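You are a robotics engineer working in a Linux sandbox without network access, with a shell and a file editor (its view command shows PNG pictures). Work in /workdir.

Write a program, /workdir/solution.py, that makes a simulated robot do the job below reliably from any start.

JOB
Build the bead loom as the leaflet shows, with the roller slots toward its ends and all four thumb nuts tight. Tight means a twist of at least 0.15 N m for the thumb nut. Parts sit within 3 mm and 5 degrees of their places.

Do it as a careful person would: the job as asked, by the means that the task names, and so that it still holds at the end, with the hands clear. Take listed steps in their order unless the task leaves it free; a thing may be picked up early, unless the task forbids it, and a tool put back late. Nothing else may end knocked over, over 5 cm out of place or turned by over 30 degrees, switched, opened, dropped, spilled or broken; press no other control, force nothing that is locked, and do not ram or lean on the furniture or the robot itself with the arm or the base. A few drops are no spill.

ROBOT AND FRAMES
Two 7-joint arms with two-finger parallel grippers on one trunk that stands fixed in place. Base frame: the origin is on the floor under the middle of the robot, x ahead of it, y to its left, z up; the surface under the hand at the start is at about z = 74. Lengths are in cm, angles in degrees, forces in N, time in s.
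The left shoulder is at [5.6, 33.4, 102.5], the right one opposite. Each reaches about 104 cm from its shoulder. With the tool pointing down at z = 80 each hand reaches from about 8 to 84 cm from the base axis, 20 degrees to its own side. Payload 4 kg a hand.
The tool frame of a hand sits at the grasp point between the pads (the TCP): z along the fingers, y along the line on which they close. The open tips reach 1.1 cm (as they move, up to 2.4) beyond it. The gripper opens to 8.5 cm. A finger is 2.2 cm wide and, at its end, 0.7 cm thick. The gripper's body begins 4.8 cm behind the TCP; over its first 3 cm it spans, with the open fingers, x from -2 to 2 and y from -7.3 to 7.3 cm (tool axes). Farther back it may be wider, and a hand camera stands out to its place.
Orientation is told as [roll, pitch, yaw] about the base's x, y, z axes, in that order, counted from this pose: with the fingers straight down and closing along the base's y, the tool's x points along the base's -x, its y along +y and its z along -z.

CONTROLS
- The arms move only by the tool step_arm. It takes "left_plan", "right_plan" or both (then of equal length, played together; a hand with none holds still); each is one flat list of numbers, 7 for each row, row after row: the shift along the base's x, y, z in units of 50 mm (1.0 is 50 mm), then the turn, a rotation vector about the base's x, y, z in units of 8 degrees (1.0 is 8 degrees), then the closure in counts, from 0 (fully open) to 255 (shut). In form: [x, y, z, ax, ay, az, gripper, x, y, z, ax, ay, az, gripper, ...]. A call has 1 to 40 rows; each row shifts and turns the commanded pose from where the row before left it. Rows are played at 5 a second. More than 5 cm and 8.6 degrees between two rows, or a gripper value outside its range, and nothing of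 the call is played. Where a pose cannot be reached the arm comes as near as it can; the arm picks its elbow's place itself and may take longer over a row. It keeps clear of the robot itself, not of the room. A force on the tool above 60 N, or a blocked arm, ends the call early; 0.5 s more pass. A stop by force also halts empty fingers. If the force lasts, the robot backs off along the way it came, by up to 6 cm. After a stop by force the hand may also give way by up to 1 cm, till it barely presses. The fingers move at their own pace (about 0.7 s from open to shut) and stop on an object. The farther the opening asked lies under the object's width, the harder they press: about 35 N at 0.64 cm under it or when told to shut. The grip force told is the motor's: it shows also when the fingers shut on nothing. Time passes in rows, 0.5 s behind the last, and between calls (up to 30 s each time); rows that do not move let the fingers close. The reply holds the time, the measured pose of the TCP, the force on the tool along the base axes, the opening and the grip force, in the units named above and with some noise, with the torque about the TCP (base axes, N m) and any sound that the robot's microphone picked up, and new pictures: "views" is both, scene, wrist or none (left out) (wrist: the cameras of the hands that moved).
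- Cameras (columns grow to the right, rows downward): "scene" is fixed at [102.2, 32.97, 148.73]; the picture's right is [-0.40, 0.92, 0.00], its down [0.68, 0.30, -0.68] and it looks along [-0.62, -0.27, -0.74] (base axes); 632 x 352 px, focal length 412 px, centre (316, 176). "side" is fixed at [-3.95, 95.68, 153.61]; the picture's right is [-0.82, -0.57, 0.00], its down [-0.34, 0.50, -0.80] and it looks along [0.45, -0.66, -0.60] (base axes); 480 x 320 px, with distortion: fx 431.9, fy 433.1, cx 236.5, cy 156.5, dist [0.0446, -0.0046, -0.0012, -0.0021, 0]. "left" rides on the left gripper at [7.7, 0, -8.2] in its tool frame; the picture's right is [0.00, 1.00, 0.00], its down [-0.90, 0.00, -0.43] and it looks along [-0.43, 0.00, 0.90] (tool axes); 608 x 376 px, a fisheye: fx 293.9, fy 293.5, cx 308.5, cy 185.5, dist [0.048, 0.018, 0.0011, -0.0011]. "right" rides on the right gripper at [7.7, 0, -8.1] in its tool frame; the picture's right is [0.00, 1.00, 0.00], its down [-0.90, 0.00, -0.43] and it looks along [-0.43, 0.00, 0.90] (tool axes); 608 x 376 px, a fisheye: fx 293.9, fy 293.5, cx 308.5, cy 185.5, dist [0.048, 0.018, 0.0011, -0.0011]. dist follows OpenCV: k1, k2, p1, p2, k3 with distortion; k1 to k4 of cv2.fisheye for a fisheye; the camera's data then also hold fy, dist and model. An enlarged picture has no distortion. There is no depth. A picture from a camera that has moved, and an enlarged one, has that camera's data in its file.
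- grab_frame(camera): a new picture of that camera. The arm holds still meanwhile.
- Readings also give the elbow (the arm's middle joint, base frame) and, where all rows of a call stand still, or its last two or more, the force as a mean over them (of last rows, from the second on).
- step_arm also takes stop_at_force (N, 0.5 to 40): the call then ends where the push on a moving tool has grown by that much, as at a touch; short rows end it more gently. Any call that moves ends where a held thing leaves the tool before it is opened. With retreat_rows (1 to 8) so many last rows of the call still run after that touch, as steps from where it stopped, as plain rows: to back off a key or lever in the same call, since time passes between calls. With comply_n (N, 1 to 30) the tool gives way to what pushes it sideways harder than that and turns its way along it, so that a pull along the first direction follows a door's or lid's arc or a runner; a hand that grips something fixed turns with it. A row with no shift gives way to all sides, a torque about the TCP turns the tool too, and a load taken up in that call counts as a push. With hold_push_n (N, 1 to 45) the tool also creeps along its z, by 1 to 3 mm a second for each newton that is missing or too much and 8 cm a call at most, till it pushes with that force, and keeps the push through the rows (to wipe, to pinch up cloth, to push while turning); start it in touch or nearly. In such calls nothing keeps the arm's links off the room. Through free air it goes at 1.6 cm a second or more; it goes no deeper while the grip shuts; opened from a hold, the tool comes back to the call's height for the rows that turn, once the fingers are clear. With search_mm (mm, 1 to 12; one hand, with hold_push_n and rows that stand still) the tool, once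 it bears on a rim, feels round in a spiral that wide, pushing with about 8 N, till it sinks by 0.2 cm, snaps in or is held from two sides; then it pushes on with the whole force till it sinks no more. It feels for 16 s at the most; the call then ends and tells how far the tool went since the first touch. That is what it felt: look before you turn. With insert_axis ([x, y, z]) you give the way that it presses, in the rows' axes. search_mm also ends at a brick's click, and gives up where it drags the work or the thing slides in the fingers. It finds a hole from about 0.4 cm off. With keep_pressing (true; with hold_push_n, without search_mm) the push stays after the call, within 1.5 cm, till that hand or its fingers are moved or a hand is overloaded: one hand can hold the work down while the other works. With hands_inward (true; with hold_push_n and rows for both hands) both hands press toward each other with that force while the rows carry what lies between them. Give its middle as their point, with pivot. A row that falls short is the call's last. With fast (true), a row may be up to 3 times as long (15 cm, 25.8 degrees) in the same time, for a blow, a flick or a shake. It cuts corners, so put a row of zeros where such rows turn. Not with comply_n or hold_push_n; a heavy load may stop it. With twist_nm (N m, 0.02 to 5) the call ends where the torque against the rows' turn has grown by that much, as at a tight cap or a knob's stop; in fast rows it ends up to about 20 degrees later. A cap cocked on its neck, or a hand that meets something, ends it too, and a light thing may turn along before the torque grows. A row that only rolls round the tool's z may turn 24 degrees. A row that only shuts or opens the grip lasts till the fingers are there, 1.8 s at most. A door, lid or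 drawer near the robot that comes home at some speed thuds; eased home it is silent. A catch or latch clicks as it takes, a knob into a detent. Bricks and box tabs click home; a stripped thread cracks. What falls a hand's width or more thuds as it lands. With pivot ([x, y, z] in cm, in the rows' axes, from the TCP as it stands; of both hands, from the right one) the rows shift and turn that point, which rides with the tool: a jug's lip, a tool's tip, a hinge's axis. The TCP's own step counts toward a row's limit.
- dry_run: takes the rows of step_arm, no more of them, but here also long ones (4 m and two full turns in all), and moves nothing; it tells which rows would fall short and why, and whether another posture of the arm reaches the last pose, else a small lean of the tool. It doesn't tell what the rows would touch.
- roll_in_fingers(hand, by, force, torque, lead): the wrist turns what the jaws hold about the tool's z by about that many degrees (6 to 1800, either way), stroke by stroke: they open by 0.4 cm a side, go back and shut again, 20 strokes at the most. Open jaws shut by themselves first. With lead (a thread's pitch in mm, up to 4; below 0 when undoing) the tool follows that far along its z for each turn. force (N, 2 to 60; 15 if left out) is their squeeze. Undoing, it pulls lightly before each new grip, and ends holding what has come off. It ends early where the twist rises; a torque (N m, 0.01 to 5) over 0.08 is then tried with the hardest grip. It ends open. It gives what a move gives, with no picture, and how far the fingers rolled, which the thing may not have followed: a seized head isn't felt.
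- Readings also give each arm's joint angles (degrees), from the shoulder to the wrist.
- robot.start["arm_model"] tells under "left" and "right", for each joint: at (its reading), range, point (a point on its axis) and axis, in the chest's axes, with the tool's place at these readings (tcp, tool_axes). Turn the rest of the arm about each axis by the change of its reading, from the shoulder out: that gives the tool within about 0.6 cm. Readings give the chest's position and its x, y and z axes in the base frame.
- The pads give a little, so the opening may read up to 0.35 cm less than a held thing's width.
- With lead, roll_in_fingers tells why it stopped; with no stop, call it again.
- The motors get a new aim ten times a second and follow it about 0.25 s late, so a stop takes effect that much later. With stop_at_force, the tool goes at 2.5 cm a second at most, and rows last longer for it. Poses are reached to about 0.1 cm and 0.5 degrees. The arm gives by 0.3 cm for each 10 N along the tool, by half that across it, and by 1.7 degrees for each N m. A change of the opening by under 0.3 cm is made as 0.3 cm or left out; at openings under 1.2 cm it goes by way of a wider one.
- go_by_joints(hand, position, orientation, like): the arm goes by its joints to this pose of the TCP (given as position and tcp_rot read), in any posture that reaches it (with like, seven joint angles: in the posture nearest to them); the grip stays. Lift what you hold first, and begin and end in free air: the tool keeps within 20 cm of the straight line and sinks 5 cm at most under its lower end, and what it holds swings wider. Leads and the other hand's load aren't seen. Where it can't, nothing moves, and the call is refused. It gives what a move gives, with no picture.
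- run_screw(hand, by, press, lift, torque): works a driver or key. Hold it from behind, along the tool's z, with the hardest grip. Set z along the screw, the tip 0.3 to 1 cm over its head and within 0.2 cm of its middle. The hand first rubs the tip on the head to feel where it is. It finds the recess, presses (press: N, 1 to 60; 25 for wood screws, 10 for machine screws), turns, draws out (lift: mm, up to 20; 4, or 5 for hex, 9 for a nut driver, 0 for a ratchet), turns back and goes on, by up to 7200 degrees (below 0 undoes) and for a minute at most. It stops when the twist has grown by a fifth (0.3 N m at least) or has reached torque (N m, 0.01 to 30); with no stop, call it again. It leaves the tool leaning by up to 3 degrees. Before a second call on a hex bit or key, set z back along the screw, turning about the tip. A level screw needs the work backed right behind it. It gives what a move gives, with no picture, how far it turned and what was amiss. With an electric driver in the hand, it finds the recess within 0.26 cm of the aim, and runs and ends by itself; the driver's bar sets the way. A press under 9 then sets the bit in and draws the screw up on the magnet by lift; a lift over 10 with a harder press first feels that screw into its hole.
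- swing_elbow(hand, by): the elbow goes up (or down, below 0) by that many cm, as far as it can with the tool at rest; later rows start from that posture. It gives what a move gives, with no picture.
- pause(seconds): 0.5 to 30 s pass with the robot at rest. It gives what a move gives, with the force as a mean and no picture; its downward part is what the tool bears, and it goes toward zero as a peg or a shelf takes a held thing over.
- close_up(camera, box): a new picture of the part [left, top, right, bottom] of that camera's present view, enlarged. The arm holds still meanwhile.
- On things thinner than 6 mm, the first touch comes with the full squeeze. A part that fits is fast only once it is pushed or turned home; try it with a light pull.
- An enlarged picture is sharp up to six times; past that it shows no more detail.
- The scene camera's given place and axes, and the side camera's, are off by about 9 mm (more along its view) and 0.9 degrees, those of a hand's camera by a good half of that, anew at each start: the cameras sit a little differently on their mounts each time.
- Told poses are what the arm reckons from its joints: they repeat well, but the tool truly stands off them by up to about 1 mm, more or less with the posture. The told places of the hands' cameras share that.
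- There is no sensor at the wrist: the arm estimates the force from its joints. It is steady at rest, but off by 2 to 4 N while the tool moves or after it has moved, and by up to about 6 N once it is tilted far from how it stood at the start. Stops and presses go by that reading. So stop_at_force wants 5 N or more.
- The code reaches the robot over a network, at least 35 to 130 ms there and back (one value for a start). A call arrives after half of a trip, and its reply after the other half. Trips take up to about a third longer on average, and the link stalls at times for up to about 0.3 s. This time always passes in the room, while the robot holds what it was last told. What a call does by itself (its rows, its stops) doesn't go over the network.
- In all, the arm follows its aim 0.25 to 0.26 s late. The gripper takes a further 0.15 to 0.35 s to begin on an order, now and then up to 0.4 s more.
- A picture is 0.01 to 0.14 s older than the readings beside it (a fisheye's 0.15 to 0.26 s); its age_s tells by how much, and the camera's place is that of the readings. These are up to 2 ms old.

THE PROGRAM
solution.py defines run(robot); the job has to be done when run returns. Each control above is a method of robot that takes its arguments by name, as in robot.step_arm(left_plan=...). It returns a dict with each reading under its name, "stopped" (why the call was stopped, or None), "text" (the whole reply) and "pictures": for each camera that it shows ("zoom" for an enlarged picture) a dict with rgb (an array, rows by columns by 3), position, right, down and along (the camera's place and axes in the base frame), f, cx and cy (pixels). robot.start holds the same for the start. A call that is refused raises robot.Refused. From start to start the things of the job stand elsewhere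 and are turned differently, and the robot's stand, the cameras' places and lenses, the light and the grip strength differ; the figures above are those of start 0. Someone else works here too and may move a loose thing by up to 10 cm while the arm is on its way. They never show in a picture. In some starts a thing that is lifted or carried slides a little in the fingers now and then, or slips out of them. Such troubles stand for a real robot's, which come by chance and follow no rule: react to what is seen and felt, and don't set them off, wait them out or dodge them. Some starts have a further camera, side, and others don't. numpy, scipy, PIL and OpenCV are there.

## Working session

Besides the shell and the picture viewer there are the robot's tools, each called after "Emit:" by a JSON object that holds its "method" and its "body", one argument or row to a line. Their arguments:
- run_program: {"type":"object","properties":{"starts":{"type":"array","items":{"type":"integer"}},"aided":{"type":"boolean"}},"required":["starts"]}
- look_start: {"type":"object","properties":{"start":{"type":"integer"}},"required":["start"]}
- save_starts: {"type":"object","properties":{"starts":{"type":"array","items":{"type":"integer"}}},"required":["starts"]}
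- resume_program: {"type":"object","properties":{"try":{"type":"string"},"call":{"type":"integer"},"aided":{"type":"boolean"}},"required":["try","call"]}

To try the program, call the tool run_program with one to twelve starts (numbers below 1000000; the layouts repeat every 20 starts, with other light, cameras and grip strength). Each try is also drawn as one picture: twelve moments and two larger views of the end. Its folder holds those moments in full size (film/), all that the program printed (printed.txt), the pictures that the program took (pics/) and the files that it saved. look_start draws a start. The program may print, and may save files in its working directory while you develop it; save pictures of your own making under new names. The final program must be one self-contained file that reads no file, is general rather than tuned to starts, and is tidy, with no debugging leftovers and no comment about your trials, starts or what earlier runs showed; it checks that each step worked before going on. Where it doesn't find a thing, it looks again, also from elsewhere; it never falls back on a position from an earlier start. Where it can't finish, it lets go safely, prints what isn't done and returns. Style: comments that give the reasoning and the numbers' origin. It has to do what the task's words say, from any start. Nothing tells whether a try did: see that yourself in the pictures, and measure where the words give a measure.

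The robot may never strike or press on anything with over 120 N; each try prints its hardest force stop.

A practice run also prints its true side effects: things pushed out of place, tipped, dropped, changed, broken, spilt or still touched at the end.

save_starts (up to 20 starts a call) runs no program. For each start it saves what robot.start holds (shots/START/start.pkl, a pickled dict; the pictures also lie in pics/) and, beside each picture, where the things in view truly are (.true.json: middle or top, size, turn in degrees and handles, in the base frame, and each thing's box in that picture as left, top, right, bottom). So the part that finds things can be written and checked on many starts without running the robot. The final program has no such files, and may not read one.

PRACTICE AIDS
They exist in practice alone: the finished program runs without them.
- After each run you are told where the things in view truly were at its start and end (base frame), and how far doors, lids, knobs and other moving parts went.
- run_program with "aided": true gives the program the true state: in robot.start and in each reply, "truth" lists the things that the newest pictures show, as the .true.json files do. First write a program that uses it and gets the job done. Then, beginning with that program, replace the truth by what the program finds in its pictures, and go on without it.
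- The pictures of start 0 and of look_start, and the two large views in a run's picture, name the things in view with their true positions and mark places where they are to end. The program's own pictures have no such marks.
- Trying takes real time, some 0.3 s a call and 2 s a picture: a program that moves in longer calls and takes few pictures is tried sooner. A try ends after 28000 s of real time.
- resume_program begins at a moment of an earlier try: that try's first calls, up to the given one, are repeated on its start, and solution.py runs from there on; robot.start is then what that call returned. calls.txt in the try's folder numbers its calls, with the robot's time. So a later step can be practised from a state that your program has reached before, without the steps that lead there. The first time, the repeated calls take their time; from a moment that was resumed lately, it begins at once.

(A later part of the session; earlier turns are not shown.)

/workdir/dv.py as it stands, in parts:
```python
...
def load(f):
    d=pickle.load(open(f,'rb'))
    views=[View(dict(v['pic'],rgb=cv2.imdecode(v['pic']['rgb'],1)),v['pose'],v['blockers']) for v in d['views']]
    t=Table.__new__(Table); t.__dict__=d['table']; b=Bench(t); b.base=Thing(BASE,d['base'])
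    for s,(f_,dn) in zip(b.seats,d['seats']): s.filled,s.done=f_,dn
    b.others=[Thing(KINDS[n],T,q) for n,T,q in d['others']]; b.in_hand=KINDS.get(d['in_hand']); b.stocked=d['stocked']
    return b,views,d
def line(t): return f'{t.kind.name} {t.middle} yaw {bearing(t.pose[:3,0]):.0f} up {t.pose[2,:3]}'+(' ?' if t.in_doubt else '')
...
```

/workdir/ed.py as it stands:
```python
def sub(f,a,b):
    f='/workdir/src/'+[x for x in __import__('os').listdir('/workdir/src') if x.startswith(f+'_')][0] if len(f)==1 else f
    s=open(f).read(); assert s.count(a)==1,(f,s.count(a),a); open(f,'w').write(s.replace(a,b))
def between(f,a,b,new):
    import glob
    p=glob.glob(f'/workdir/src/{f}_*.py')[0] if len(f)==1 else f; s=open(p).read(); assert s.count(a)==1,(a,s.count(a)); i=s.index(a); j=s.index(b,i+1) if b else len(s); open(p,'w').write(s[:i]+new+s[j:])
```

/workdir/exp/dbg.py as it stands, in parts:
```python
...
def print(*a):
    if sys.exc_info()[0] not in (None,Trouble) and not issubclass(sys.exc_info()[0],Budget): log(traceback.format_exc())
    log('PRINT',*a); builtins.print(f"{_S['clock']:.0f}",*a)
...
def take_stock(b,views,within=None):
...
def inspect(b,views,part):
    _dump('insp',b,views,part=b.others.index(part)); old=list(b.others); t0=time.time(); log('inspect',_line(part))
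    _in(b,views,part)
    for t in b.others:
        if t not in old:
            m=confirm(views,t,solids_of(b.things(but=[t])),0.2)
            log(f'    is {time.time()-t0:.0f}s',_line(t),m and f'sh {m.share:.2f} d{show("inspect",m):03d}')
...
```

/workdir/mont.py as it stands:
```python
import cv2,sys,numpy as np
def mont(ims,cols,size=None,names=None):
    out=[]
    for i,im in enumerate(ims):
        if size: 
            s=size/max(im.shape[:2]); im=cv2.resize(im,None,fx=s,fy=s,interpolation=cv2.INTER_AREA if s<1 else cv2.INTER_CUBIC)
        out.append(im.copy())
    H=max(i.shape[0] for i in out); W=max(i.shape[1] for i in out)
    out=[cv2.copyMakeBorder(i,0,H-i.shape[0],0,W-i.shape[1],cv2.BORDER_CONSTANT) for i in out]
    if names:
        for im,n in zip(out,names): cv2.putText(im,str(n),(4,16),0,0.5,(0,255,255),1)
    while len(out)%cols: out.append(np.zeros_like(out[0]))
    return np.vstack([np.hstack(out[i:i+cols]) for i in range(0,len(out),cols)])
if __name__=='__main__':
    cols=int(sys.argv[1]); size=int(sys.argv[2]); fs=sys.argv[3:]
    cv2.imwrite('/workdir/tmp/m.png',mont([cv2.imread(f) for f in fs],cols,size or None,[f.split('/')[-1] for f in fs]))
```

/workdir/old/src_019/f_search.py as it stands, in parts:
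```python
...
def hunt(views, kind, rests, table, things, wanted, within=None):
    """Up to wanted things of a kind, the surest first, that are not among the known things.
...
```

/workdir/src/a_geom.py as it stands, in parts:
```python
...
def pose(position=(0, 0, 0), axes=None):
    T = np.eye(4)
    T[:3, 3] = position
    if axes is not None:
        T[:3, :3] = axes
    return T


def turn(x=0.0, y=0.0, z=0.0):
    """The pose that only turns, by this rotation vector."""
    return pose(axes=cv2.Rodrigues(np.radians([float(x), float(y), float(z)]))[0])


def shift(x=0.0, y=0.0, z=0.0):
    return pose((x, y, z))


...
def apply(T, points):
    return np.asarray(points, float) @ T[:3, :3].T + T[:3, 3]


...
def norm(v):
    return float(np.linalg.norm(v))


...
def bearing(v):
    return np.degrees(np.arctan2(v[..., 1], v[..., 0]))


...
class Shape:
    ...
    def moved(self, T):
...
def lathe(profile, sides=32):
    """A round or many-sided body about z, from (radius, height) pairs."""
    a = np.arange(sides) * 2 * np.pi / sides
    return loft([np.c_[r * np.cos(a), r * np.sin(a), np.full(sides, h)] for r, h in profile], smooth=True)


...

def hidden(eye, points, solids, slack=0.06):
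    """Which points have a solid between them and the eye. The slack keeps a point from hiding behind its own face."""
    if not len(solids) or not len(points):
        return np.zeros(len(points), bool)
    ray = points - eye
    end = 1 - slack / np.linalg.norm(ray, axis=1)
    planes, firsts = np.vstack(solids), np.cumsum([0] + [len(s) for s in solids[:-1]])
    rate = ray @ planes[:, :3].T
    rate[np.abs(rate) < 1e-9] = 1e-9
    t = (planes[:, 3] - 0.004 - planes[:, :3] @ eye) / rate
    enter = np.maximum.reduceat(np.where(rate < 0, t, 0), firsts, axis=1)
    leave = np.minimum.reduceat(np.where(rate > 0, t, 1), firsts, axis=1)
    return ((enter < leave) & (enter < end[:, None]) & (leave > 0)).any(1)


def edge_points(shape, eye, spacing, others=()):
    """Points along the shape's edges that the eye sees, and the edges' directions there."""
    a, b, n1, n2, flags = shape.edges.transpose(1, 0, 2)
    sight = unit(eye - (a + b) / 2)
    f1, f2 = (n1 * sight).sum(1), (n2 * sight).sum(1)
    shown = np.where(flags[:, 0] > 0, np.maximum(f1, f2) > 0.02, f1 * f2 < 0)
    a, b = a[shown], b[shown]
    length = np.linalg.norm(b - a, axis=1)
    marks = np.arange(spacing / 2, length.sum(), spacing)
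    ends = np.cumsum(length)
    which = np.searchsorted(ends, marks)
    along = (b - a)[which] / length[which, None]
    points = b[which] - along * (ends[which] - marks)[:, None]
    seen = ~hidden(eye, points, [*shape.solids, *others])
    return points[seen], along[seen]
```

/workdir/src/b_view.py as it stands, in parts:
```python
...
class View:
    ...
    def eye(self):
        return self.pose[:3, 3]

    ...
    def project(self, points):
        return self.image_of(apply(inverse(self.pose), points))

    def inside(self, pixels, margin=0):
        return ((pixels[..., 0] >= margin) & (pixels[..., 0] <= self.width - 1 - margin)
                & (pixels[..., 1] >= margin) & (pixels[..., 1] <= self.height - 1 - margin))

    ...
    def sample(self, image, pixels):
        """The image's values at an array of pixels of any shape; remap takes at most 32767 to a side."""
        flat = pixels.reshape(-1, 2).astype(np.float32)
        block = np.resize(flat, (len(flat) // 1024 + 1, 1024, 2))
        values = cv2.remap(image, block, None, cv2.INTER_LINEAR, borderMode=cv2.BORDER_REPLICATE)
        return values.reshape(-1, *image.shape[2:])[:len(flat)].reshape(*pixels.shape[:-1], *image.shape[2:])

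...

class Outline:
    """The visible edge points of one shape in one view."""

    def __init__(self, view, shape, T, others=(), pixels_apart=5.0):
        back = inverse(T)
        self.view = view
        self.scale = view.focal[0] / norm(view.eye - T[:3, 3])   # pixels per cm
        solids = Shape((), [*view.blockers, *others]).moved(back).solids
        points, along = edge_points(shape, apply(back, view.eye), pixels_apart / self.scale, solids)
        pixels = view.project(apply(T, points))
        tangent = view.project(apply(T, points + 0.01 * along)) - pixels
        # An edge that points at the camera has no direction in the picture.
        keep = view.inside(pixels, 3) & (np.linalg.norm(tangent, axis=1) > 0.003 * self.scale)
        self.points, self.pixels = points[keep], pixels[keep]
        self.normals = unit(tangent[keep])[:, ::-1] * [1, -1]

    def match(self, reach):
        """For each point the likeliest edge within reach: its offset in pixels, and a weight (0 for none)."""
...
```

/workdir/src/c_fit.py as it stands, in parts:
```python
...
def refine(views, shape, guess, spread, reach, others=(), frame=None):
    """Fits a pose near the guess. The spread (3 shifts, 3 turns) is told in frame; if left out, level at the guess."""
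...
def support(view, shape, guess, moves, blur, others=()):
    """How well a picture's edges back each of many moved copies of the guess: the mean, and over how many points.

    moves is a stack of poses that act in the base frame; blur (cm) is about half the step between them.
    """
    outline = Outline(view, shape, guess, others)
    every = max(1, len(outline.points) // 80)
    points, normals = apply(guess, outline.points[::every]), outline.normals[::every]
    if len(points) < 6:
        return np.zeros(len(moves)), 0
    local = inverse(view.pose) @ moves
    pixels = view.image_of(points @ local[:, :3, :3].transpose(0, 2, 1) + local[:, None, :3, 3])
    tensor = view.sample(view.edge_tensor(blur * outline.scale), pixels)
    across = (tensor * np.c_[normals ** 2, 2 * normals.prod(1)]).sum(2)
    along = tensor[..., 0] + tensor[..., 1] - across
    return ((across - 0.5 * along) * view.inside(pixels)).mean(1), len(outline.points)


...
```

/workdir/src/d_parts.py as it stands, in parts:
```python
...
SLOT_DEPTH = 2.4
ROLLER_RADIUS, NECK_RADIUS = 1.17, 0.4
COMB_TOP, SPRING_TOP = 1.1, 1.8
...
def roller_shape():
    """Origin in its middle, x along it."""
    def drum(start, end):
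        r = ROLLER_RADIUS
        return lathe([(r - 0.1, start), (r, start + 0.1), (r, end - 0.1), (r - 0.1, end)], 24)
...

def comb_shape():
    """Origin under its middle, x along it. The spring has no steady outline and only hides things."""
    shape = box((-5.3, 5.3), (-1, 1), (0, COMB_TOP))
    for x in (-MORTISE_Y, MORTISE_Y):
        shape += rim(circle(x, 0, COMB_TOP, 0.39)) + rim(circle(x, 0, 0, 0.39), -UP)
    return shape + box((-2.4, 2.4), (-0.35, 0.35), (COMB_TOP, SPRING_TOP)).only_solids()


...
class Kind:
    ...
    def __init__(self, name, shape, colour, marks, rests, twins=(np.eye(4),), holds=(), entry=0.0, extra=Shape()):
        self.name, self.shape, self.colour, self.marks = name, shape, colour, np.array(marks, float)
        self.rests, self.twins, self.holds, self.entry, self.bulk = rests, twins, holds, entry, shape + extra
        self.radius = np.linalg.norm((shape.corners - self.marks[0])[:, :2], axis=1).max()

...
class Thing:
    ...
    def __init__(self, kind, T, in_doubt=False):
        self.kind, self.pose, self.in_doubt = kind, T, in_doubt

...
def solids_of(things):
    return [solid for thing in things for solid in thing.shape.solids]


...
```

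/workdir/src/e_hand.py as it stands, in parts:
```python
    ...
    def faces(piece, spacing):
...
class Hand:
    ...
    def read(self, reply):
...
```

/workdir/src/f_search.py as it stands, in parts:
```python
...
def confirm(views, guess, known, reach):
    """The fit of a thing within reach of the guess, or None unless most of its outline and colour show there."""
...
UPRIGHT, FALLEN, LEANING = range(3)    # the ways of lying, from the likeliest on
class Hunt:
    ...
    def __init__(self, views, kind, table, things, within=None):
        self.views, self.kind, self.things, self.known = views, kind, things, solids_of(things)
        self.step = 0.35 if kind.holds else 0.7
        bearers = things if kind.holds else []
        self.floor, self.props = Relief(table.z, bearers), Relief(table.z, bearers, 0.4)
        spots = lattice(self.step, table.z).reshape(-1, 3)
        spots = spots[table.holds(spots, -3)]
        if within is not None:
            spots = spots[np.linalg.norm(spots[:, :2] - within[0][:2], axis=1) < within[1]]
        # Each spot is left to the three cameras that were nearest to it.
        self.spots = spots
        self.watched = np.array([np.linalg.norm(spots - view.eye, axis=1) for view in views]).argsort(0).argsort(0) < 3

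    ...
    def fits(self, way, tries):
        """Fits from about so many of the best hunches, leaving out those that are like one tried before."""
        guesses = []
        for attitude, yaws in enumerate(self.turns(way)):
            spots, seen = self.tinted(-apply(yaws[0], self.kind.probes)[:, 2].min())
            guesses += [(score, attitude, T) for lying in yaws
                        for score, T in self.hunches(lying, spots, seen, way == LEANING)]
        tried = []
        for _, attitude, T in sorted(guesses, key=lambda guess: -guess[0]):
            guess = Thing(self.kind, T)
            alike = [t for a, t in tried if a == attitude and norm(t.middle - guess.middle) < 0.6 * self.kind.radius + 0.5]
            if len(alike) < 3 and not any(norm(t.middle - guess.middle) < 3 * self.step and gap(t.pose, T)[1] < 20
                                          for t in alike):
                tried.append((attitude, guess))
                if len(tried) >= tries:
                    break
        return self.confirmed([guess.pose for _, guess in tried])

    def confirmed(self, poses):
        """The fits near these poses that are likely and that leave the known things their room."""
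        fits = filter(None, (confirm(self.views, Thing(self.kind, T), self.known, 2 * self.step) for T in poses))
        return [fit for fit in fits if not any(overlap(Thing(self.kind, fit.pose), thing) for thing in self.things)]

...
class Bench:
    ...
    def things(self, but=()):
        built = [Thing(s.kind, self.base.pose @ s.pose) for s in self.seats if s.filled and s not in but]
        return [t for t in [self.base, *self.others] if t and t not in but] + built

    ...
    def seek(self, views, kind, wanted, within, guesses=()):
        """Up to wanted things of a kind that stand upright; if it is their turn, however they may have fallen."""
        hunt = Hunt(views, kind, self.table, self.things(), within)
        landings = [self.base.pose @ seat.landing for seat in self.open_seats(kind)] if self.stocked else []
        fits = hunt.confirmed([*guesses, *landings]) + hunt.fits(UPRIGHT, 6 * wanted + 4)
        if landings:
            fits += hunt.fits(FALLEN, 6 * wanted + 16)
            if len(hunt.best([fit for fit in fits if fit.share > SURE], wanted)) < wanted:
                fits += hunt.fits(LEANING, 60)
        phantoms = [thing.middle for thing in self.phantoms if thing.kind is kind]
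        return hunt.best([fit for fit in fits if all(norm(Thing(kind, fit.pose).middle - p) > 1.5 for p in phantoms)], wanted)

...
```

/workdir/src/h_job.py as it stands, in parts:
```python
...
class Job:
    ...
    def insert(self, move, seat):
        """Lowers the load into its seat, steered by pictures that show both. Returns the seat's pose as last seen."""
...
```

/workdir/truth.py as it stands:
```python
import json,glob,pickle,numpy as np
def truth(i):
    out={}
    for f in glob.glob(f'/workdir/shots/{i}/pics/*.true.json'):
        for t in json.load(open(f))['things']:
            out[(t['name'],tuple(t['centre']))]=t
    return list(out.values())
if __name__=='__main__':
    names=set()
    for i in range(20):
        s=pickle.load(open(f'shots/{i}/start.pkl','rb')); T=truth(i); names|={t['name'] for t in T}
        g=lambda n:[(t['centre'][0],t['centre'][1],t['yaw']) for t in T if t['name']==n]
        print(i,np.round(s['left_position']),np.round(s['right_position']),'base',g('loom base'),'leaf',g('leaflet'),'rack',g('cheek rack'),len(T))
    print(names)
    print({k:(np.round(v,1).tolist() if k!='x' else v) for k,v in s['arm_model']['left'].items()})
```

```bash
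cd /workdir && cat > tmp/rm.py <<'E'
import sys; sys.path.insert(0,'/workdir')
from dv import *
def shape(r=1.17,ch=.1,a=3.25,b=4.75,c=6.0,nr=.4):
    def drum(s,e): return lathe([(r-ch,s),(r,s+ch),(r,e-ch),(r-ch,e)],24)
    end=lathe([(nr,a),(nr,b)],16)+drum(b,c)
    return (drum(-a,a)+end+end.moved(turn(180))).moved(turn(y=90))
data=[]
for f in sorted(glob.glob('/workdir/runs/02[12]*/insp*')):
    d=pickle.load(open(f,'rb'))
    if d['others'][d['part']][0]!='roller': continue
    b,views,d=load(f); p=b.others[d['part']]; known=solids_of(b.things(but=[p])); m=confirm(views,p,known,0.5)
    tr=[t for t in d['truth'] if t['name']=='warp roller']; t=min(tr,key=lambda t:norm(t['centre']-p.middle)) if tr else None
    if m: print(f[-30:],m.pose[:3,3],round(m.share,2),t and t['centre'],round(b.table.z,2))
    if m and m.share>.8 and abs(m.pose[2,3]-75.25)<.25: data+=[(v,shift(*m.pose[:2,3],b.table.z+1.2)@turn(z=bearing(m.pose[:3,0])),known) for v in views]
def cost(**k):
    s=shape(**k); c=[]
    for v,T,known in data:
        m=refine([v],s,T,[.3,.3,.001,.001,.001,2],.15,known); o=m.outlines[0]; off,w=o.match(3); c.append(np.mean(np.where(w>0,np.minimum(off**2,2.25),2.25)))
    return np.mean(c)
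P=dict(r=1.17,ch=.1,a=3.25,b=4.75,c=6.0,nr=.4); print(len(data))
for rep in range(2):
  for k in P:
    vs=P[k]+np.arange(-3,4)*.02; cs=[cost(**{**P,k:v}) for v in vs]; P[k]=vs[np.argmin(cs)]; print(k,round(P[k],3),np.round(cs,3),flush=True)
E
OMP_NUM_THREADS=1 OPENBLAS_NUM_THREADS=1 python3 tmp/rm.py
```

```text
r/runs/021_start0/insp0172.pkl [ 54.4 -29.1  75.3] 0.85 [54.3, -29.2, 75.2] 74.04
r/runs/021_start3/insp0167.pkl [ 52.99 -35.25  75.3 ] 0.84 [53.0, -35.3, 75.2] 74.0
r/runs/021_start3/insp0218.pkl [41.16 -0.67 77.27] 0.85 [41.2, -0.7, 77.2] 74.0
r/runs/021_start7/insp0163.pkl [ 49.94 -38.84  75.26] 0.77 [49.9, -38.8, 75.2] 73.99
/runs/022_start13/insp0277.pkl [ 55.67 -16.37  80.07] 0.89 [55.7, -16.4, 80.0] 73.98
/runs/022_start14/insp0350.pkl [59.27 -7.67 75.26] 0.87 [59.3, -7.7, 75.2] 73.97
/runs/022_start14/insp0409.pkl [ 50.45 -15.7   80.  ] 0.9 [50.5, -15.7, 80.0] 73.97
/runs/022_start16/insp0278.pkl [56.86 -4.97 75.29] 0.87 [56.9, -5.0, 75.2] 74.01
/runs/022_start16/insp0306.pkl [56.5  -5.01 75.4 ] 0.89 [56.5, -5.0, 75.2] 74.01
/runs/022_start16/insp0334.pkl [56.75  0.86 75.3 ] 0.87 [56.8, 0.8, 75.2] 74.01
/runs/022_start16/insp0372.pkl [56.73 -5.04 75.4 ] 0.82 [56.7, -5.0, 75.2] 74.01
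/runs/022_start16/insp0411.pkl [57.02 -5.05 75.39] 0.86 [57.0, -5.1, 75.2] 74.01
/runs/022_start16/insp0489.pkl [56.64 -4.99 75.3 ] 0.74 [56.6, -5.0, 75.2] 74.01
/runs/022_start18/insp0224.pkl [67.32  6.46 75.45] 0.75 [67.2, 6.4, 75.2] 74.03
/runs/022_start18/insp0262.pkl [67.28  6.44 75.2 ] 0.8 [67.3, 6.4, 75.2] 74.03
/runs/022_start18/insp0289.pkl [38.08 -7.18 75.36] 0.8 [38.1, -7.2, 75.2] 74.03
/runs/022_start18/insp0317.pkl [38.11 -6.48 75.35] 0.76 [38.1, -6.5, 75.2] 74.03
/runs/022_start18/insp0343.pkl [37.9  -6.97 75.31] 0.82 [37.9, -7.0, 75.2] 74.03
33
r 1.17 [1.22 1.05 0.79 0.69 0.78 0.93 1.05]
ch 0.04 [0.65 0.7  0.67 0.69 0.73 0.83 0.94]
a 3.25 [0.74 0.72 0.69 0.65 0.66 0.73 0.81]
b 4.77 [0.78 0.72 0.67 0.65 0.65 0.67 0.66]
c 6.0 [0.79 0.74 0.68 0.65 0.68 0.76 0.85]
nr 0.4 [0.75 0.72 0.67 0.65 0.67 0.72 0.77]
r 1.15 [0.98 0.79 0.63 0.65 0.84 1.04 1.11]
ch 0.02 [1.08 0.64 0.53 0.63 0.68 0.68 0.71]
a 3.25 [0.68 0.66 0.58 0.53 0.57 0.68 0.78]
b 4.77 [0.72 0.64 0.56 0.53 0.57 0.64 0.68]
c 6.0 [0.72 0.65 0.56 0.53 0.58 0.7  0.8 ]
nr 0.4 [0.63 0.6  0.55 0.53 0.55 0.61 0.66]
```

```bash
cd /workdir && cat > tmp/e4.py <<'E'
import sys; sys.path.insert(0,'/workdir')
from ed import *
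between('d','''    def drum(start, end):''','''

def comb_shape''','''    def drum(radius, start, end):
        return lathe([(radius, start), (radius, end)], 24)
    end = drum(NECK_RADIUS, 3.24, 4.78) + drum(ROLLER_RADIUS, 4.78, 6.0)
    return (drum(ROLLER_RADIUS, -3.24, 3.24) + end + end.moved(turn(180))).moved(turn(y=90))
''')
sub('d','ROLLER_RADIUS, NECK_RADIUS = 1.17, 0.4','ROLLER_RADIUS, NECK_RADIUS = 1.16, 0.4')
E
python3 tmp/e4.py; cat > tmp/prof.py <<'E'
import sys; sys.path.insert(0,'/workdir')
from dv import *
import cProfile,pstats,resource
f=sys.argv[1]; b,views,d=load(f); old=list(b.others); t0=time.time()
pr=cProfile.Profile(); pr.enable()
if 'insp' in f: b.inspect(views,b.others[d['part']])
else: b.take_stock(views,d['within'])
pr.disable(); print('secs',round(time.time()-t0,1),'MB',resource.getrusage(0).ru_maxrss//1024,[line(t) for t in b.others if t not in old])
pstats.Stats(pr).sort_stats('cumtime').print_stats(24)
E
export OMP_NUM_THREADS=1 OPENBLAS_NUM_THREADS=1; (timeout 500 python3 tmp/prof.py runs/022_start16/insp0098.pkl | cut -c1-150 | grep -v '^$' > tmp/o1.txt & timeout 500 python3 tmp/prof.py runs/022_start17/stock0066.pkl | cut -c1-150 | grep -v '^$' > tmp/o2.txt; wait; cat tmp/o1.txt tmp/o2.txt)
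```

```text
secs 142.7 MB 235 ['cheek [48.12 11.16 80.28] yaw -128 up [0. 0. 1.]']
         26654883 function calls (26654845 primitive calls) in 142.737 seconds
   Ordered by: cumulative time
   List reduced from 288 to 24 due to restriction <24>
   ncalls  tottime  percall  cumtime  percall filename:lineno(function)
        1    0.000    0.000  142.737  142.737 src:1220(inspect)
        1    0.038    0.038  142.735  142.735 src:1208(seek)
        3    0.051    0.017  142.092   47.364 src:1113(fits)
     3835    1.833    0.000  118.399    0.031 src:1093(hunches)
    11307    2.989    0.000  105.219    0.009 src:405(support)
    13017    1.480    0.000  104.782    0.008 src:311(__init__)
    13017    2.541    0.000   78.410    0.006 src:196(edge_points)
    14898   45.081    0.003   77.788    0.005 src:181(hidden)
    29796   29.519    0.001   29.519    0.001 {method 'reduceat' of 'numpy.ufunc' objects}
        4    0.000    0.000   19.863    4.966 src:1131(confirmed)
      101    0.002    0.000   19.850    0.197 src:1133(<genexpr>)
       97    0.004    0.000   19.849    0.205 src:1005(confirm)
       95    0.003    0.000   19.524    0.206 src:396(refine)
       95    0.470    0.005   19.470    0.205 src:345(adjust)
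    13122    5.474    0.000   19.228    0.001 src:107(moved)
    29097    0.538    0.000    7.432    0.000 src:260(sample)
     3835    3.216    0.001    6.600    0.002 src:1082(settle)
    29097    5.490    0.000    5.490    0.000 {remap}
    40575    0.131    0.000    4.222    0.000 src:250(project)
      145    0.099    0.001    3.967    0.027 src:1070(tinted)
   192940    3.848    0.000    3.848    0.000 {method 'reduce' of 'numpy.ufunc' objects}
    75262    0.260    0.000    3.826    0.000 src:47(inverse)
     1881    0.030    0.000    3.724    0.002 src:257(sees)
```

```bash
cd /workdir && grep -c "4.78" src/d_parts.py && cat > tmp/e5.py <<'E'
import sys; sys.path.insert(0,'/workdir')
from ed import *
between('a','''def hidden(eye''','''def edge_points''','''def stacked(solids):
    """All planes of the solids, and the row at which each solid's planes begin."""
    return np.concatenate(solids), np.cumsum([0] + [len(s) for s in solids[:-1]])


def hidden(eye, points, solids, slack=0.06):
    """Which points have a solid between them and the eye. The slack keeps a point from hiding behind its own face."""
    if len(solids) and len(points):
        # Most solids drop out at once: the eye and the points' whole bounding box lie outside one of their faces.
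        (planes, firsts), low, high = stacked(solids), points.min(0), points.max(0)
        nearest = (planes[:, :3] @ (low + high) - np.abs(planes[:, :3]) @ (high - low)) / 2
        aside = np.logical_or.reduceat(np.minimum(nearest, planes[:, :3] @ eye) > planes[:, 3] - 0.004, firsts)
        solids = [solids[i] for i in np.flatnonzero(~aside)]
    if not len(solids) or not len(points):
        return np.zeros(len(points), bool)
    (planes, firsts), ray = stacked(solids), points - eye
    rate = ray @ planes[:, :3].T
    rate[np.abs(rate) < 1e-9] = 1e-9
    t = (planes[:, 3] - 0.004 - planes[:, :3] @ eye) / rate
    enter = np.maximum.reduceat(np.where(rate < 0, t, 0), firsts, axis=1)
    leave = np.minimum.reduceat(np.where(rate > 0, t, 1), firsts, axis=1)
    return ((enter < leave) & (enter < 1 - slack / np.linalg.norm(ray, axis=1, keepdims=True))).any(1)


''')
sub('a','''def edge_points(shape, eye, spacing, others=()):
    """Points along the shape's edges that the eye sees, and the edges' directions there."""''','''def edge_points(shape, eye, spacing):
    """Points along the shape's edges that it doesn't hide from the eye itself, and the edges' directions there."""''')
sub('a','''hidden(eye, points, [*shape.solids, *others])''','''hidden(eye, points, shape.solids)''')
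between('c' if 'class Outline' in open('/workdir/src/c_fit.py').read() else 'b','''    def __init__(self, view, shape, T, others=(), pixels_apart=5.0):''','''        self.points, self.pixels = points[keep]''','''    def __init__(self, view, shape, T, others=(), spacing=0.0):
        self.view = view
        self.scale = view.focal[0] / norm(view.eye - T[:3, 3])   # pixels per cm
        self.thinning = max(spacing * self.scale / 5, 1)         # the points are 5 pixels apart, or spacing cm
        points, along = edge_points(shape, (view.eye - T[:3, 3]) @ T[:3, :3], 5 * self.thinning / self.scale)
        placed = apply(T, points)
        pixels, ahead = view.project([placed, placed + 0.01 * along @ T[:3, :3].T])
        tangent = ahead - pixels
        # An edge that points at the camera has no direction in the picture.
        keep = view.inside(pixels, 3) & (np.linalg.norm(tangent, axis=1) > 0.003 * self.scale)
        keep &= ~hidden(view.eye, placed, [*view.blockers, *others])
''')
sub('c','''    outline = Outline(view, shape, guess, others)
    every''','''    outline = Outline(view, shape, guess, others, 2 * blur)
    every''')
sub('c','''.mean(1), len(outline.points)''','''.mean(1), len(outline.points) * outline.thinning''')
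sub('b','''        block = np.resize(flat, (len(flat) // 1024 + 1, 1024, 2))
''','''        block = np.concatenate([flat, np.zeros((128 - len(flat) % 128, 2), np.float32)]).reshape(-1, 128, 2)
''')
sub('f','''        self.spots = spots
''','''        self.spots, self.leads = spots, []
''')
sub('f','''        for _, attitude, T in sorted(guesses''','''        for score, attitude, T in sorted(guesses''')
sub('f','''                tried.append((attitude, guess))
''','''                tried.append((attitude, guess))
                self.leads.append((score, guess.middle))
''')
sub('f','''    def confirmed(self, poses):''','''    def narrow(self):
        """Keeps just the spots round the two best leads so far: a part that leans looks much like one that lies."""
        reach, places = self.kind.radius / 2 + 1.5, []
        for _, point in sorted(self.leads, key=lambda lead: -lead[0]):
            if len(places) < 2 and all(norm(point[:2] - place) > reach for place in places):
                places.append(point[:2])
        near = (np.linalg.norm(self.spots[:, None, :2] - np.reshape(places, (-1, 2)), axis=2) < reach).any(1)
        self.spots, self.watched = self.spots[near], self.watched[:, near]

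    def confirmed(self, poses):''')
sub('f','''                fits += hunt.fits(LEANING, 60)''','''                hunt.narrow()
                fits += hunt.fits(LEANING, 40)''')
E
python3 tmp/e5.py; grep -n "remap takes" -A5 src/b_view.py; export OMP_NUM_THREADS=1 OPENBLAS_NUM_THREADS=1; (timeout 500 python3 tmp/prof.py runs/022_start16/insp0098.pkl | cut -c1-130 | grep -v '^$' > tmp/o1.txt & timeout 500 python3 tmp/prof.py runs/022_start17/stock0066.pkl | cut -c1-130 | grep -v '^$' > tmp/o2.txt; wait; cat tmp/o1.txt tmp/o2.txt)
```

```text
1
51:        """The image's values at an array of pixels of any shape; remap takes at most 32767 to a side."""
52-        flat = pixels.reshape(-1, 2).astype(np.float32)
53-        block = np.concatenate([flat, np.zeros((128 - len(flat) % 128, 2), np.float32)]).reshape(-1, 128, 2)
54-        values = cv2.remap(image, block, None, cv2.INTER_LINEAR, borderMode=cv2.BORDER_REPLICATE)
55-        return values.reshape(-1, *image.shape[2:])[:len(flat)].reshape(*pixels.shape[:-1], *image.shape[2:])
56-
secs 41.8 MB 239 ['cheek [48.12 11.16 80.28] yaw -128 up [0. 0. 1.]']
         7434320 function calls (7434282 primitive calls) in 41.769 seconds
   Ordered by: cumulative time
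   List reduced from 287 to 24 due to restriction <24>
   ncalls  tottime  percall  cumtime  percall filename:lineno(function)
        1    0.000    0.000   41.769   41.769 src:1241(inspect)
        1    0.011    0.011   41.767   41.767 src:1228(seek)
        3    0.046    0.015   41.451   13.817 src:1123(fits)
     3835    1.255    0.000   35.404    0.009 src:1103(hunches)
    11170    2.534    0.000   24.866    0.002 src:415(support)
    12520    0.870    0.000   13.031    0.001 src:320(__init__)
    26801    3.412    0.000    8.484    0.000 src:186(hidden)
    27820    0.468    0.000    6.162    0.000 src:269(sample)
    12520    1.250    0.000    6.058    0.000 src:205(edge_points)
     3835    2.864    0.001    5.831    0.002 src:1092(settle)
    27820    5.372    0.000    5.372    0.000 {remap}
        4    0.000    0.000    5.168    1.292 src:1151(confirmed)
       81    0.001    0.000    5.152    0.064 src:1153(<genexpr>)
       77    0.002    0.000    5.151    0.067 src:1015(confirm)
       75    0.002    0.000    4.935    0.066 src:406(refine)
       75    0.256    0.003    4.904    0.065 src:355(adjust)
   263654    3.570    0.000    3.570    0.000 {method 'reduce' of 'numpy.ufunc' objects}
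    46151    2.508    0.000    2.508    0.000 src:250(image_of)
     4010    1.520    0.000    2.182    0.001 src:998(cells)
    26881    0.065    0.000    2.131    0.000 src:259(project)
    60719    0.070    0.000    2.103    0.000 {method 'sum' of 'numpy.ndarray' objects}
    53601    0.974    0.000    1.855    0.000 src:181(stacked)
    12600    0.095    0.000    1.811    0.000 src:295(shows)
secs 86.4 MB 241 ['cheek [44.21  8.86 76.69] yaw 179 up [-0.   -1.   -0.02] ?']
         13934200 function calls (13934138 primitive calls) in 86.374 seconds
   Ordered by: cumulative time
   List reduced from 296 to 24 due to restriction <24>
   ncalls  tottime  percall  cumtime  percall filename:lineno(function)
        1    0.001    0.001   86.374   86.374 src:1258(take_stock)
        1    0.033    0.033   85.866   85.866 src:1228(seek)
        3    0.060    0.020   85.693   28.564 src:1123(fits)
     3835    2.614    0.001   79.295    0.021 src:1103(hunches)
    26537    7.029    0.000   56.876    0.002 src:415(support)
    27923    1.863    0.000   28.961    0.001 src:320(__init__)
    57628    8.474    0.000   20.520    0.000 src:186(hidden)
     3835    6.777    0.002   13.935    0.004 src:1092(settle)
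    27923    2.696    0.000   12.654    0.000 src:205(edge_points)
    43298    0.797    0.000    8.308    0.000 src:269(sample)
   541173    7.575    0.000    7.575    0.000 {method 'reduce' of 'numpy.ufunc' objects}
    43298    6.932    0.000    6.932    0.000 {remap}
    77161    6.684    0.000    6.684    0.000 src:250(image_of)
     4010    4.338    0.001    6.063    0.002 src:998(cells)
   172756    5.154    0.000    5.154    0.000 {method 'reduceat' of 'numpy.ufunc' objects}
   122499    0.128    0.000    4.799    0.000 {method 'sum' of 'numpy.ndarray' objects}
    42308    0.107    0.000    4.109    0.000 src:259(project)
   115192    2.096    0.000    3.861    0.000 src:181(stacked)
       82    0.003    0.000    3.548    0.043 src:1015(confirm)
       81    0.002    0.000    3.375    0.042 src:406(refine)
       81    0.232    0.003    3.338    0.041 src:355(adjust)
        4    0.000    0.000    3.141    0.785 src:1151(confirmed)
```

```bash
cd /workdir; ls; wc -l src/*.py; cat build.sh
```

```text
build.sh
dev.py
dv.py
ed.py
exp
explib.py
m7.py
m8.py
m9.py
meas1.py
meas2.py
meas3.py
meas4.py
meas5.py
meas6.py
mont.py
old
pics
runs
sheet.py
shots
solution.py
src
start0
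summ.py
td.py
tf.py
tmp
tp.py
truth.py
   219 src/a_geom.py
   133 src/b_view.py
   116 src/c_fit.py
   196 src/d_parts.py
   272 src/e_hand.py
   346 src/f_search.py
   185 src/g_plan.py
   522 src/h_job.py
  1989 total
#!/bin/bash
# usage: build.sh main.py  -> solution.py = library + main
cd /workdir; cat src/[a-y]_*.py $1 > solution.py
```

```bash
cd /workdir; cat src/a_geom.py src/b_view.py
```

```text
from contextlib import suppress
from functools import cached_property, lru_cache, partial
from itertools import product

import cv2
import numpy as np
from scipy.optimize import least_squares, linear_sum_assignment
from scipy.spatial.transform import Rotation

X, Y, UP = np.eye(3)


class Trouble(Exception):
    """Something went otherwise than meant, near this point if one is known. A fresh look and a new try may cure it."""

    def __init__(self, what, near=None):
        super().__init__(what)
        self.near = near


# ---------------------------------------------------------------------------
# Poses: 4 x 4 matrices, lengths in cm, angles in degrees
# ---------------------------------------------------------------------------

def pose(position=(0, 0, 0), axes=None):
    T = np.eye(4)
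    T[:3, 3] = position
    if axes is not None:
        T[:3, :3] = axes
    return T


def turn(x=0.0, y=0.0, z=0.0):
    """The pose that only turns, by this rotation vector."""
    return pose(axes=cv2.Rodrigues(np.radians([float(x), float(y), float(z)]))[0])


def shift(x=0.0, y=0.0, z=0.0):
    return pose((x, y, z))


def nudge(six):
    """A small motion: three shifts, then a rotation vector."""
    return shift(*six[:3]) @ turn(*six[3:6])


def inverse(T):
    return np.linalg.inv(T)


def rigid(T):
    """The pose with its axes squared up again, so that rounding errors don't pile up along a chain of fits."""
    return pose(T[:3, 3], Rotation.from_matrix(T[:3, :3]).as_matrix())


def apply(T, points):
    return np.asarray(points, float) @ T[:3, :3].T + T[:3, 3]


def turn_between(A, B):
    """The rotation vector, in base axes, that takes A's axes to B's."""
    return Rotation.from_matrix(B[:3, :3] @ A[:3, :3].T).as_rotvec(degrees=True)


def gap(A, B):
    """How far two poses lie apart: (cm, degrees)."""
    return norm(A[:3, 3] - B[:3, 3]), norm(turn_between(A, B))


def norm(v):
    return float(np.linalg.norm(v))


def unit(v):
    return v / np.maximum(np.linalg.norm(v, axis=-1, keepdims=True), 1e-12)


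def bearing(v):
    return np.degrees(np.arctan2(v[..., 1], v[..., 0]))


def wrap(degrees):
    return (degrees + 180.0) % 360.0 - 180.0


def angle(a, b):
    """The angle between unit vectors."""
    return np.degrees(np.arccos(np.clip((a * b).sum(-1), -1, 1)))


# ---------------------------------------------------------------------------
# Shapes: the edges that a camera can see, and convex solids that hide them
# ---------------------------------------------------------------------------

class Shape:
    """edges: rows of (end, end, normal, normal, (sharp, 0, 0)); solids: arrays of planes (n, d), inside n.p <= d."""

    def __init__(self, edges=(), solids=(), corners=()):
        self.edges = np.array(edges, float).reshape(-1, 5, 3)
        self.solids = list(solids)
        self.corners = np.array(corners, float).reshape(-1, 3)

    def __add__(self, other):
        return Shape(np.vstack([self.edges, other.edges]), self.solids + other.solids,
                     np.vstack([self.corners, other.corners]))

    def moved(self, T):
        edges = self.edges.copy()
        edges[:, :2] = apply(T, edges[:, :2])
        edges[:, 2:4] = edges[:, 2:4] @ T[:3, :3].T
        solids = []
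        for planes in self.solids:
            n = planes[:, :3] @ T[:3, :3].T
            solids.append(np.c_[n, planes[:, 3] + n @ T[:3, 3]])
        return Shape(edges, solids, apply(T, self.corners))

    def contains(self, points, margin=0.0):
        """Which points lie in one of the solids, or within the margin of it."""
        return np.any([(points @ s[:, :3].T - s[:, 3]).max(1) < margin for s in self.solids], axis=0)

    def only_edges(self):
        return Shape(self.edges)

    def only_solids(self):
        return Shape((), self.solids, self.corners)


def loft(rings, smooth=False):
    """A body through outlines of equally many corners, each counter-clockwise about the way they are stacked.

    Its solid is right only if it is convex. Smooth sides show just where they form the silhouette.
    """
    rings = np.array(rings, float)
    axis = unit(rings[-1].mean(0) - rings[0].mean(0))
    ahead = np.roll(rings, -1, 1)
    sides = unit(np.cross(ahead[:-1] - rings[:-1], rings[1:] - rings[:-1]))
    caps = np.broadcast_to(axis, rings[0].shape)
    faces = [-caps, *sides, caps]
    edges = []
    for k in range(len(rings)):
        for i in range(rings.shape[1]):
            edges.append([rings[k, i], ahead[k, i], faces[k][i], faces[k + 1][i], (1, 0, 0)])
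            if k < len(sides):
                edges.append([rings[k, i], rings[k + 1, i], sides[k, i - 1], sides[k, i], (not smooth, 0, 0)])
    normals = np.vstack([sides.reshape(-1, 3), -axis, axis])
    through = np.vstack([rings[:-1].reshape(-1, 3), rings[0, 0], rings[-1, 0]])
    return Shape(edges, [np.c_[normals, (normals * through).sum(1)]], rings.reshape(-1, 3))


def box(x, y, z):
    """A block over three (from, to) spans."""
    return loft([oblong(x, y, h) for h in z])


def lathe(profile, sides=32):
    """A round or many-sided body about z, from (radius, height) pairs."""
    a = np.arange(sides) * 2 * np.pi / sides
    return loft([np.c_[r * np.cos(a), r * np.sin(a), np.full(sides, h)] for r, h in profile], smooth=True)


def plate(outline, thickness):
    """A plate about y = 0 from a counter-clockwise outline in (x, z)."""
    return loft([[(x, y, z) for x, z in outline] for y in (thickness / 2, -thickness / 2)])


def rim(points, normal=UP):
    """The edge of a hole in a face, or of a picture on it."""
    points = np.array(points, float)
    return Shape([[a, b, normal, normal, (1, 0, 0)] for a, b in zip(points, np.roll(points, -1, 0))])


def oblong(x, y, z):
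    return [(x[0], y[0], z), (x[1], y[0], z), (x[1], y[1], z), (x[0], y[1], z)]


def circle(x, y, z, radius, sides=20):
    a = np.arange(sides) * 2 * np.pi / sides
    return np.c_[x + radius * np.cos(a), y + radius * np.sin(a), np.full(sides, z)]


def stacked(solids):
    """All planes of the solids, and the row at which each solid's planes begin."""
    return np.concatenate(solids), np.cumsum([0] + [len(s) for s in solids[:-1]])


def hidden(eye, points, solids, slack=0.06):
    """Which points have a solid between them and the eye. The slack keeps a point from hiding behind its own face."""
    if len(solids) and len(points):
        # Most solids drop out at once: the eye and the points' whole bounding box lie outside one of their faces.
        (planes, firsts), low, high = stacked(solids), points.min(0), points.max(0)
        nearest = (planes[:, :3] @ (low + high) - np.abs(planes[:, :3]) @ (high - low)) / 2
        aside = np.logical_or.reduceat(np.minimum(nearest, planes[:, :3] @ eye) > planes[:, 3] - 0.004, firsts)
        solids = [solids[i] for i in np.flatnonzero(~aside)]
    if not len(solids) or not len(points):
        return np.zeros(len(points), bool)
    (planes, firsts), ray = stacked(solids), points - eye
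    rate = ray @ planes[:, :3].T
    rate[np.abs(rate) < 1e-9] = 1e-9
    t = (planes[:, 3] - 0.004 - planes[:, :3] @ eye) / rate
    enter = np.maximum.reduceat(np.where(rate < 0, t, 0), firsts, axis=1)
    leave = np.minimum.reduceat(np.where(rate > 0, t, 1), firsts, axis=1)
    return ((enter < leave) & (enter < 1 - slack / np.linalg.norm(ray, axis=1, keepdims=True))).any(1)


def edge_points(shape, eye, spacing):
    """Points along the shape's edges that it doesn't hide from the eye itself, and the edges' directions there."""
    a, b, n1, n2, flags = shape.edges.transpose(1, 0, 2)
    sight = unit(eye - (a + b) / 2)
    f1, f2 = (n1 * sight).sum(1), (n2 * sight).sum(1)
    shown = np.where(flags[:, 0] > 0, np.maximum(f1, f2) > 0.02, f1 * f2 < 0)
    a, b = a[shown], b[shown]
    length = np.linalg.norm(b - a, axis=1)
    marks = np.arange(spacing / 2, length.sum(), spacing)
    ends = np.cumsum(length)
    which = np.searchsorted(ends, marks)
    along = (b - a)[which] / length[which, None]
    points = b[which] - along * (ends[which] - marks)[:, None]
    seen = ~hidden(eye, points, shape.solids)
    return points[seen], along[seen]


# ---------------------------------------------------------------------------
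# Pictures, and fitting shapes to their edges
# ---------------------------------------------------------------------------

def told_pose(picture):
    axes = np.column_stack([picture['right'], picture['down'], picture['along']])
    return pose(picture['position'], Rotation.from_matrix(axes).as_matrix())


class View:
    """A picture, its camera's pose and lens, and the solids of the hand that stand in its way."""

    def __init__(self, picture, camera, blockers=()):
        self.picture, self.rgb = picture, np.ascontiguousarray(picture['rgb'])
        self.height, self.width = self.rgb.shape[:2]
        self.pose = camera
        self.focal = np.array([picture['f'], picture.get('fy', picture['f'])], float)
        self.fisheye = picture['dist'] if picture.get('model') == 'fisheye' else None
        self.centre = np.array([picture['cx'], picture['cy']], float) - 0.5   # told from the first pixel's corner
        self.blockers = list(blockers)
        # Edges are sought in the square root of the brightness, so that those in shade count too.
        self.tones = cv2.GaussianBlur(16 * np.sqrt(self.rgb.astype(np.float32) + 4), (0, 0), 0.7)
        self.tensors = {}

    @property
    def eye(self):
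        return self.pose[:3, 3]

    def image_of(self, local):
        """Pixels of points given in the camera's own axes."""
        if self.fisheye is None:
            return self.centre + self.focal * local[..., :2] / np.maximum(local[..., 2:], 1e-3)
        radius = np.maximum(np.linalg.norm(local[..., :2], axis=-1, keepdims=True), 1e-9)
        off_axis = np.arctan2(radius, local[..., 2:])
        bent = off_axis * (1 + np.polyval([*self.fisheye[3::-1], 0], off_axis ** 2))
        return self.centre + self.focal * local[..., :2] * bent / radius

    def project(self, points):
        return self.image_of(apply(inverse(self.pose), points))

    def inside(self, pixels, margin=0):
        return ((pixels[..., 0] >= margin) & (pixels[..., 0] <= self.width - 1 - margin)
                & (pixels[..., 1] >= margin) & (pixels[..., 1] <= self.height - 1 - margin))

    def sees(self, points, others=()):
        return self.inside(self.project(points), 2) & ~hidden(self.eye, points, [*self.blockers, *others])

    def sample(self, image, pixels):
        """The image's values at an array of pixels of any shape; remap takes at most 32767 to a side."""
        flat = pixels.reshape(-1, 2).astype(np.float32)
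        block = np.concatenate([flat, np.zeros((128 - len(flat) % 128, 2), np.float32)]).reshape(-1, 128, 2)
        values = cv2.remap(image, block, None, cv2.INTER_LINEAR, borderMode=cv2.BORDER_REPLICATE)
        return values.reshape(-1, *image.shape[2:])[:len(flat)].reshape(*pixels.shape[:-1], *image.shape[2:])

    @cached_property
    def tints(self):
        """Masks of the kit's colours. They are told against the table's grey, which takes out the colour cast.

        The limits are logarithms of red over green and of green over blue, set wide round what each material shows.
        """
        r, g, b = np.log(cv2.GaussianBlur(self.rgb.astype(np.float32), (0, 0), 1) + 4).transpose(2, 0, 1)
        red, yellow = r - g, g - b
        grey = (np.abs(red) < 0.15) & (np.abs(yellow) < 0.15) & (g > np.log(70))
        if grey.any():
            red, yellow, g = (a - np.median(a[grey]) for a in (red, yellow, g))
        bright = np.exp(g)
        masks = {'grey': (np.abs(red) < 0.1) & (np.abs(yellow) < 0.11) & (bright > 0.4),
                 'teal': red < -0.2,
                 'brass': (yellow > 0.3) | (yellow > 0.08) & (bright > 1.4),    # a glint is nearly white
                 'light wood': (red > 0.06) & (yellow > 0.13) & (bright > 0.35),
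                 'dark wood': (red > 0.08) & (yellow < 0.33) & (bright < 0.95)}
        return {name: mask.astype(np.float32) for name, mask in masks.items()}

    def shows(self, colour, points):
        return self.sample(self.tints[colour], self.project(points)) > 0.4

    def steps(self, pixels, normals, reach):
        """How steeply the colour changes across each edge point, at whole pixels from -reach to reach."""
        offsets = np.arange(-reach - 1, reach + 2)
        line = pixels[:, None] + offsets[None, :, None] * normals[:, None]
        beside = normals[:, None, ::-1] * [1.5, -1.5]
        profile = sum(self.sample(self.tones, line + k * beside) for k in (-1, 0, 1)) / 3
        return np.linalg.norm(profile[:, 2:] - profile[:, :-2], axis=2) / 2

    def edge_tensor(self, blur):
        """For each pixel the products (xx, yy, xy) of the edge's unit normal, times how clear the edge is."""
        blur = max(round(2 * blur) / 2, 0.5)
        if blur not in self.tensors:
            gx, gy = (cv2.Sobel(self.tones, cv2.CV_32F, i, 1 - i, scale=1 / 8) for i in (1, 0))
            tensor = np.dstack([(gx * gx).sum(2), (gy * gy).sum(2), (gx * gy).sum(2)])
            tensor /= tensor[..., :1] + tensor[..., 1:2] + (CLEAR_EDGE * 0.7) ** 2
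            self.tensors[blur] = cv2.GaussianBlur(tensor, (0, 0), blur)
        return self.tensors[blur]


class Outline:
    """The visible edge points of one shape in one view."""

    def __init__(self, view, shape, T, others=(), spacing=0.0):
        self.view = view
        self.scale = view.focal[0] / norm(view.eye - T[:3, 3])   # pixels per cm
        self.thinning = max(spacing * self.scale / 5, 1)         # the points are 5 pixels apart, or spacing cm
        points, along = edge_points(shape, (view.eye - T[:3, 3]) @ T[:3, :3], 5 * self.thinning / self.scale)
        placed = apply(T, points)
        pixels, ahead = view.project([placed, placed + 0.01 * along @ T[:3, :3].T])
        tangent = ahead - pixels
        # An edge that points at the camera has no direction in the picture.
        keep = view.inside(pixels, 3) & (np.linalg.norm(tangent, axis=1) > 0.003 * self.scale)
        keep &= ~hidden(view.eye, placed, [*view.blockers, *others])
        self.points, self.pixels = points[keep], pixels[keep]
        self.normals = unit(tangent[keep])[:, ::-1] * [1, -1]

    def match(self, reach):
        """For each point the likeliest edge within reach: its offset in pixels, and a weight (0 for none)."""
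        if not len(self.points):
            return np.zeros(0), np.zeros(0)
        steep = self.view.steps(self.pixels, self.normals, reach + 1)
        before, middle, after = steep[:, :-2], steep[:, 1:-1], steep[:, 2:]
        offsets = np.arange(-reach, reach + 1)
        worth = np.where((middle >= before) & (middle > after) & (middle > FAINTEST_EDGE), middle, 0)
        worth = np.sqrt(np.minimum(worth, 4 * CLEAR_EDGE)) * np.exp(-(offsets / (0.9 * reach)) ** 2)
        rows, best = np.arange(len(worth)), worth.argmax(1)
        b, m, a = before[rows, best], middle[rows, best], after[rows, best]
        between = np.clip((a - b) / np.maximum(2 * (2 * m - a - b), 1e-6), -0.5, 0.5)
        return offsets[best] + between, np.where(worth[rows, best] > 0, np.minimum(m / CLEAR_EDGE, 1), 0)


FAINTEST_EDGE = 1.5    # tone steps per pixel: the grain of a plain face stays below this
CLEAR_EDGE = 6.0       # from here on an edge has full weight
LIKELY = 0.6           # a real thing shows at least this share of its edges
SURE = 0.82            # and a wrong pose less than this
```

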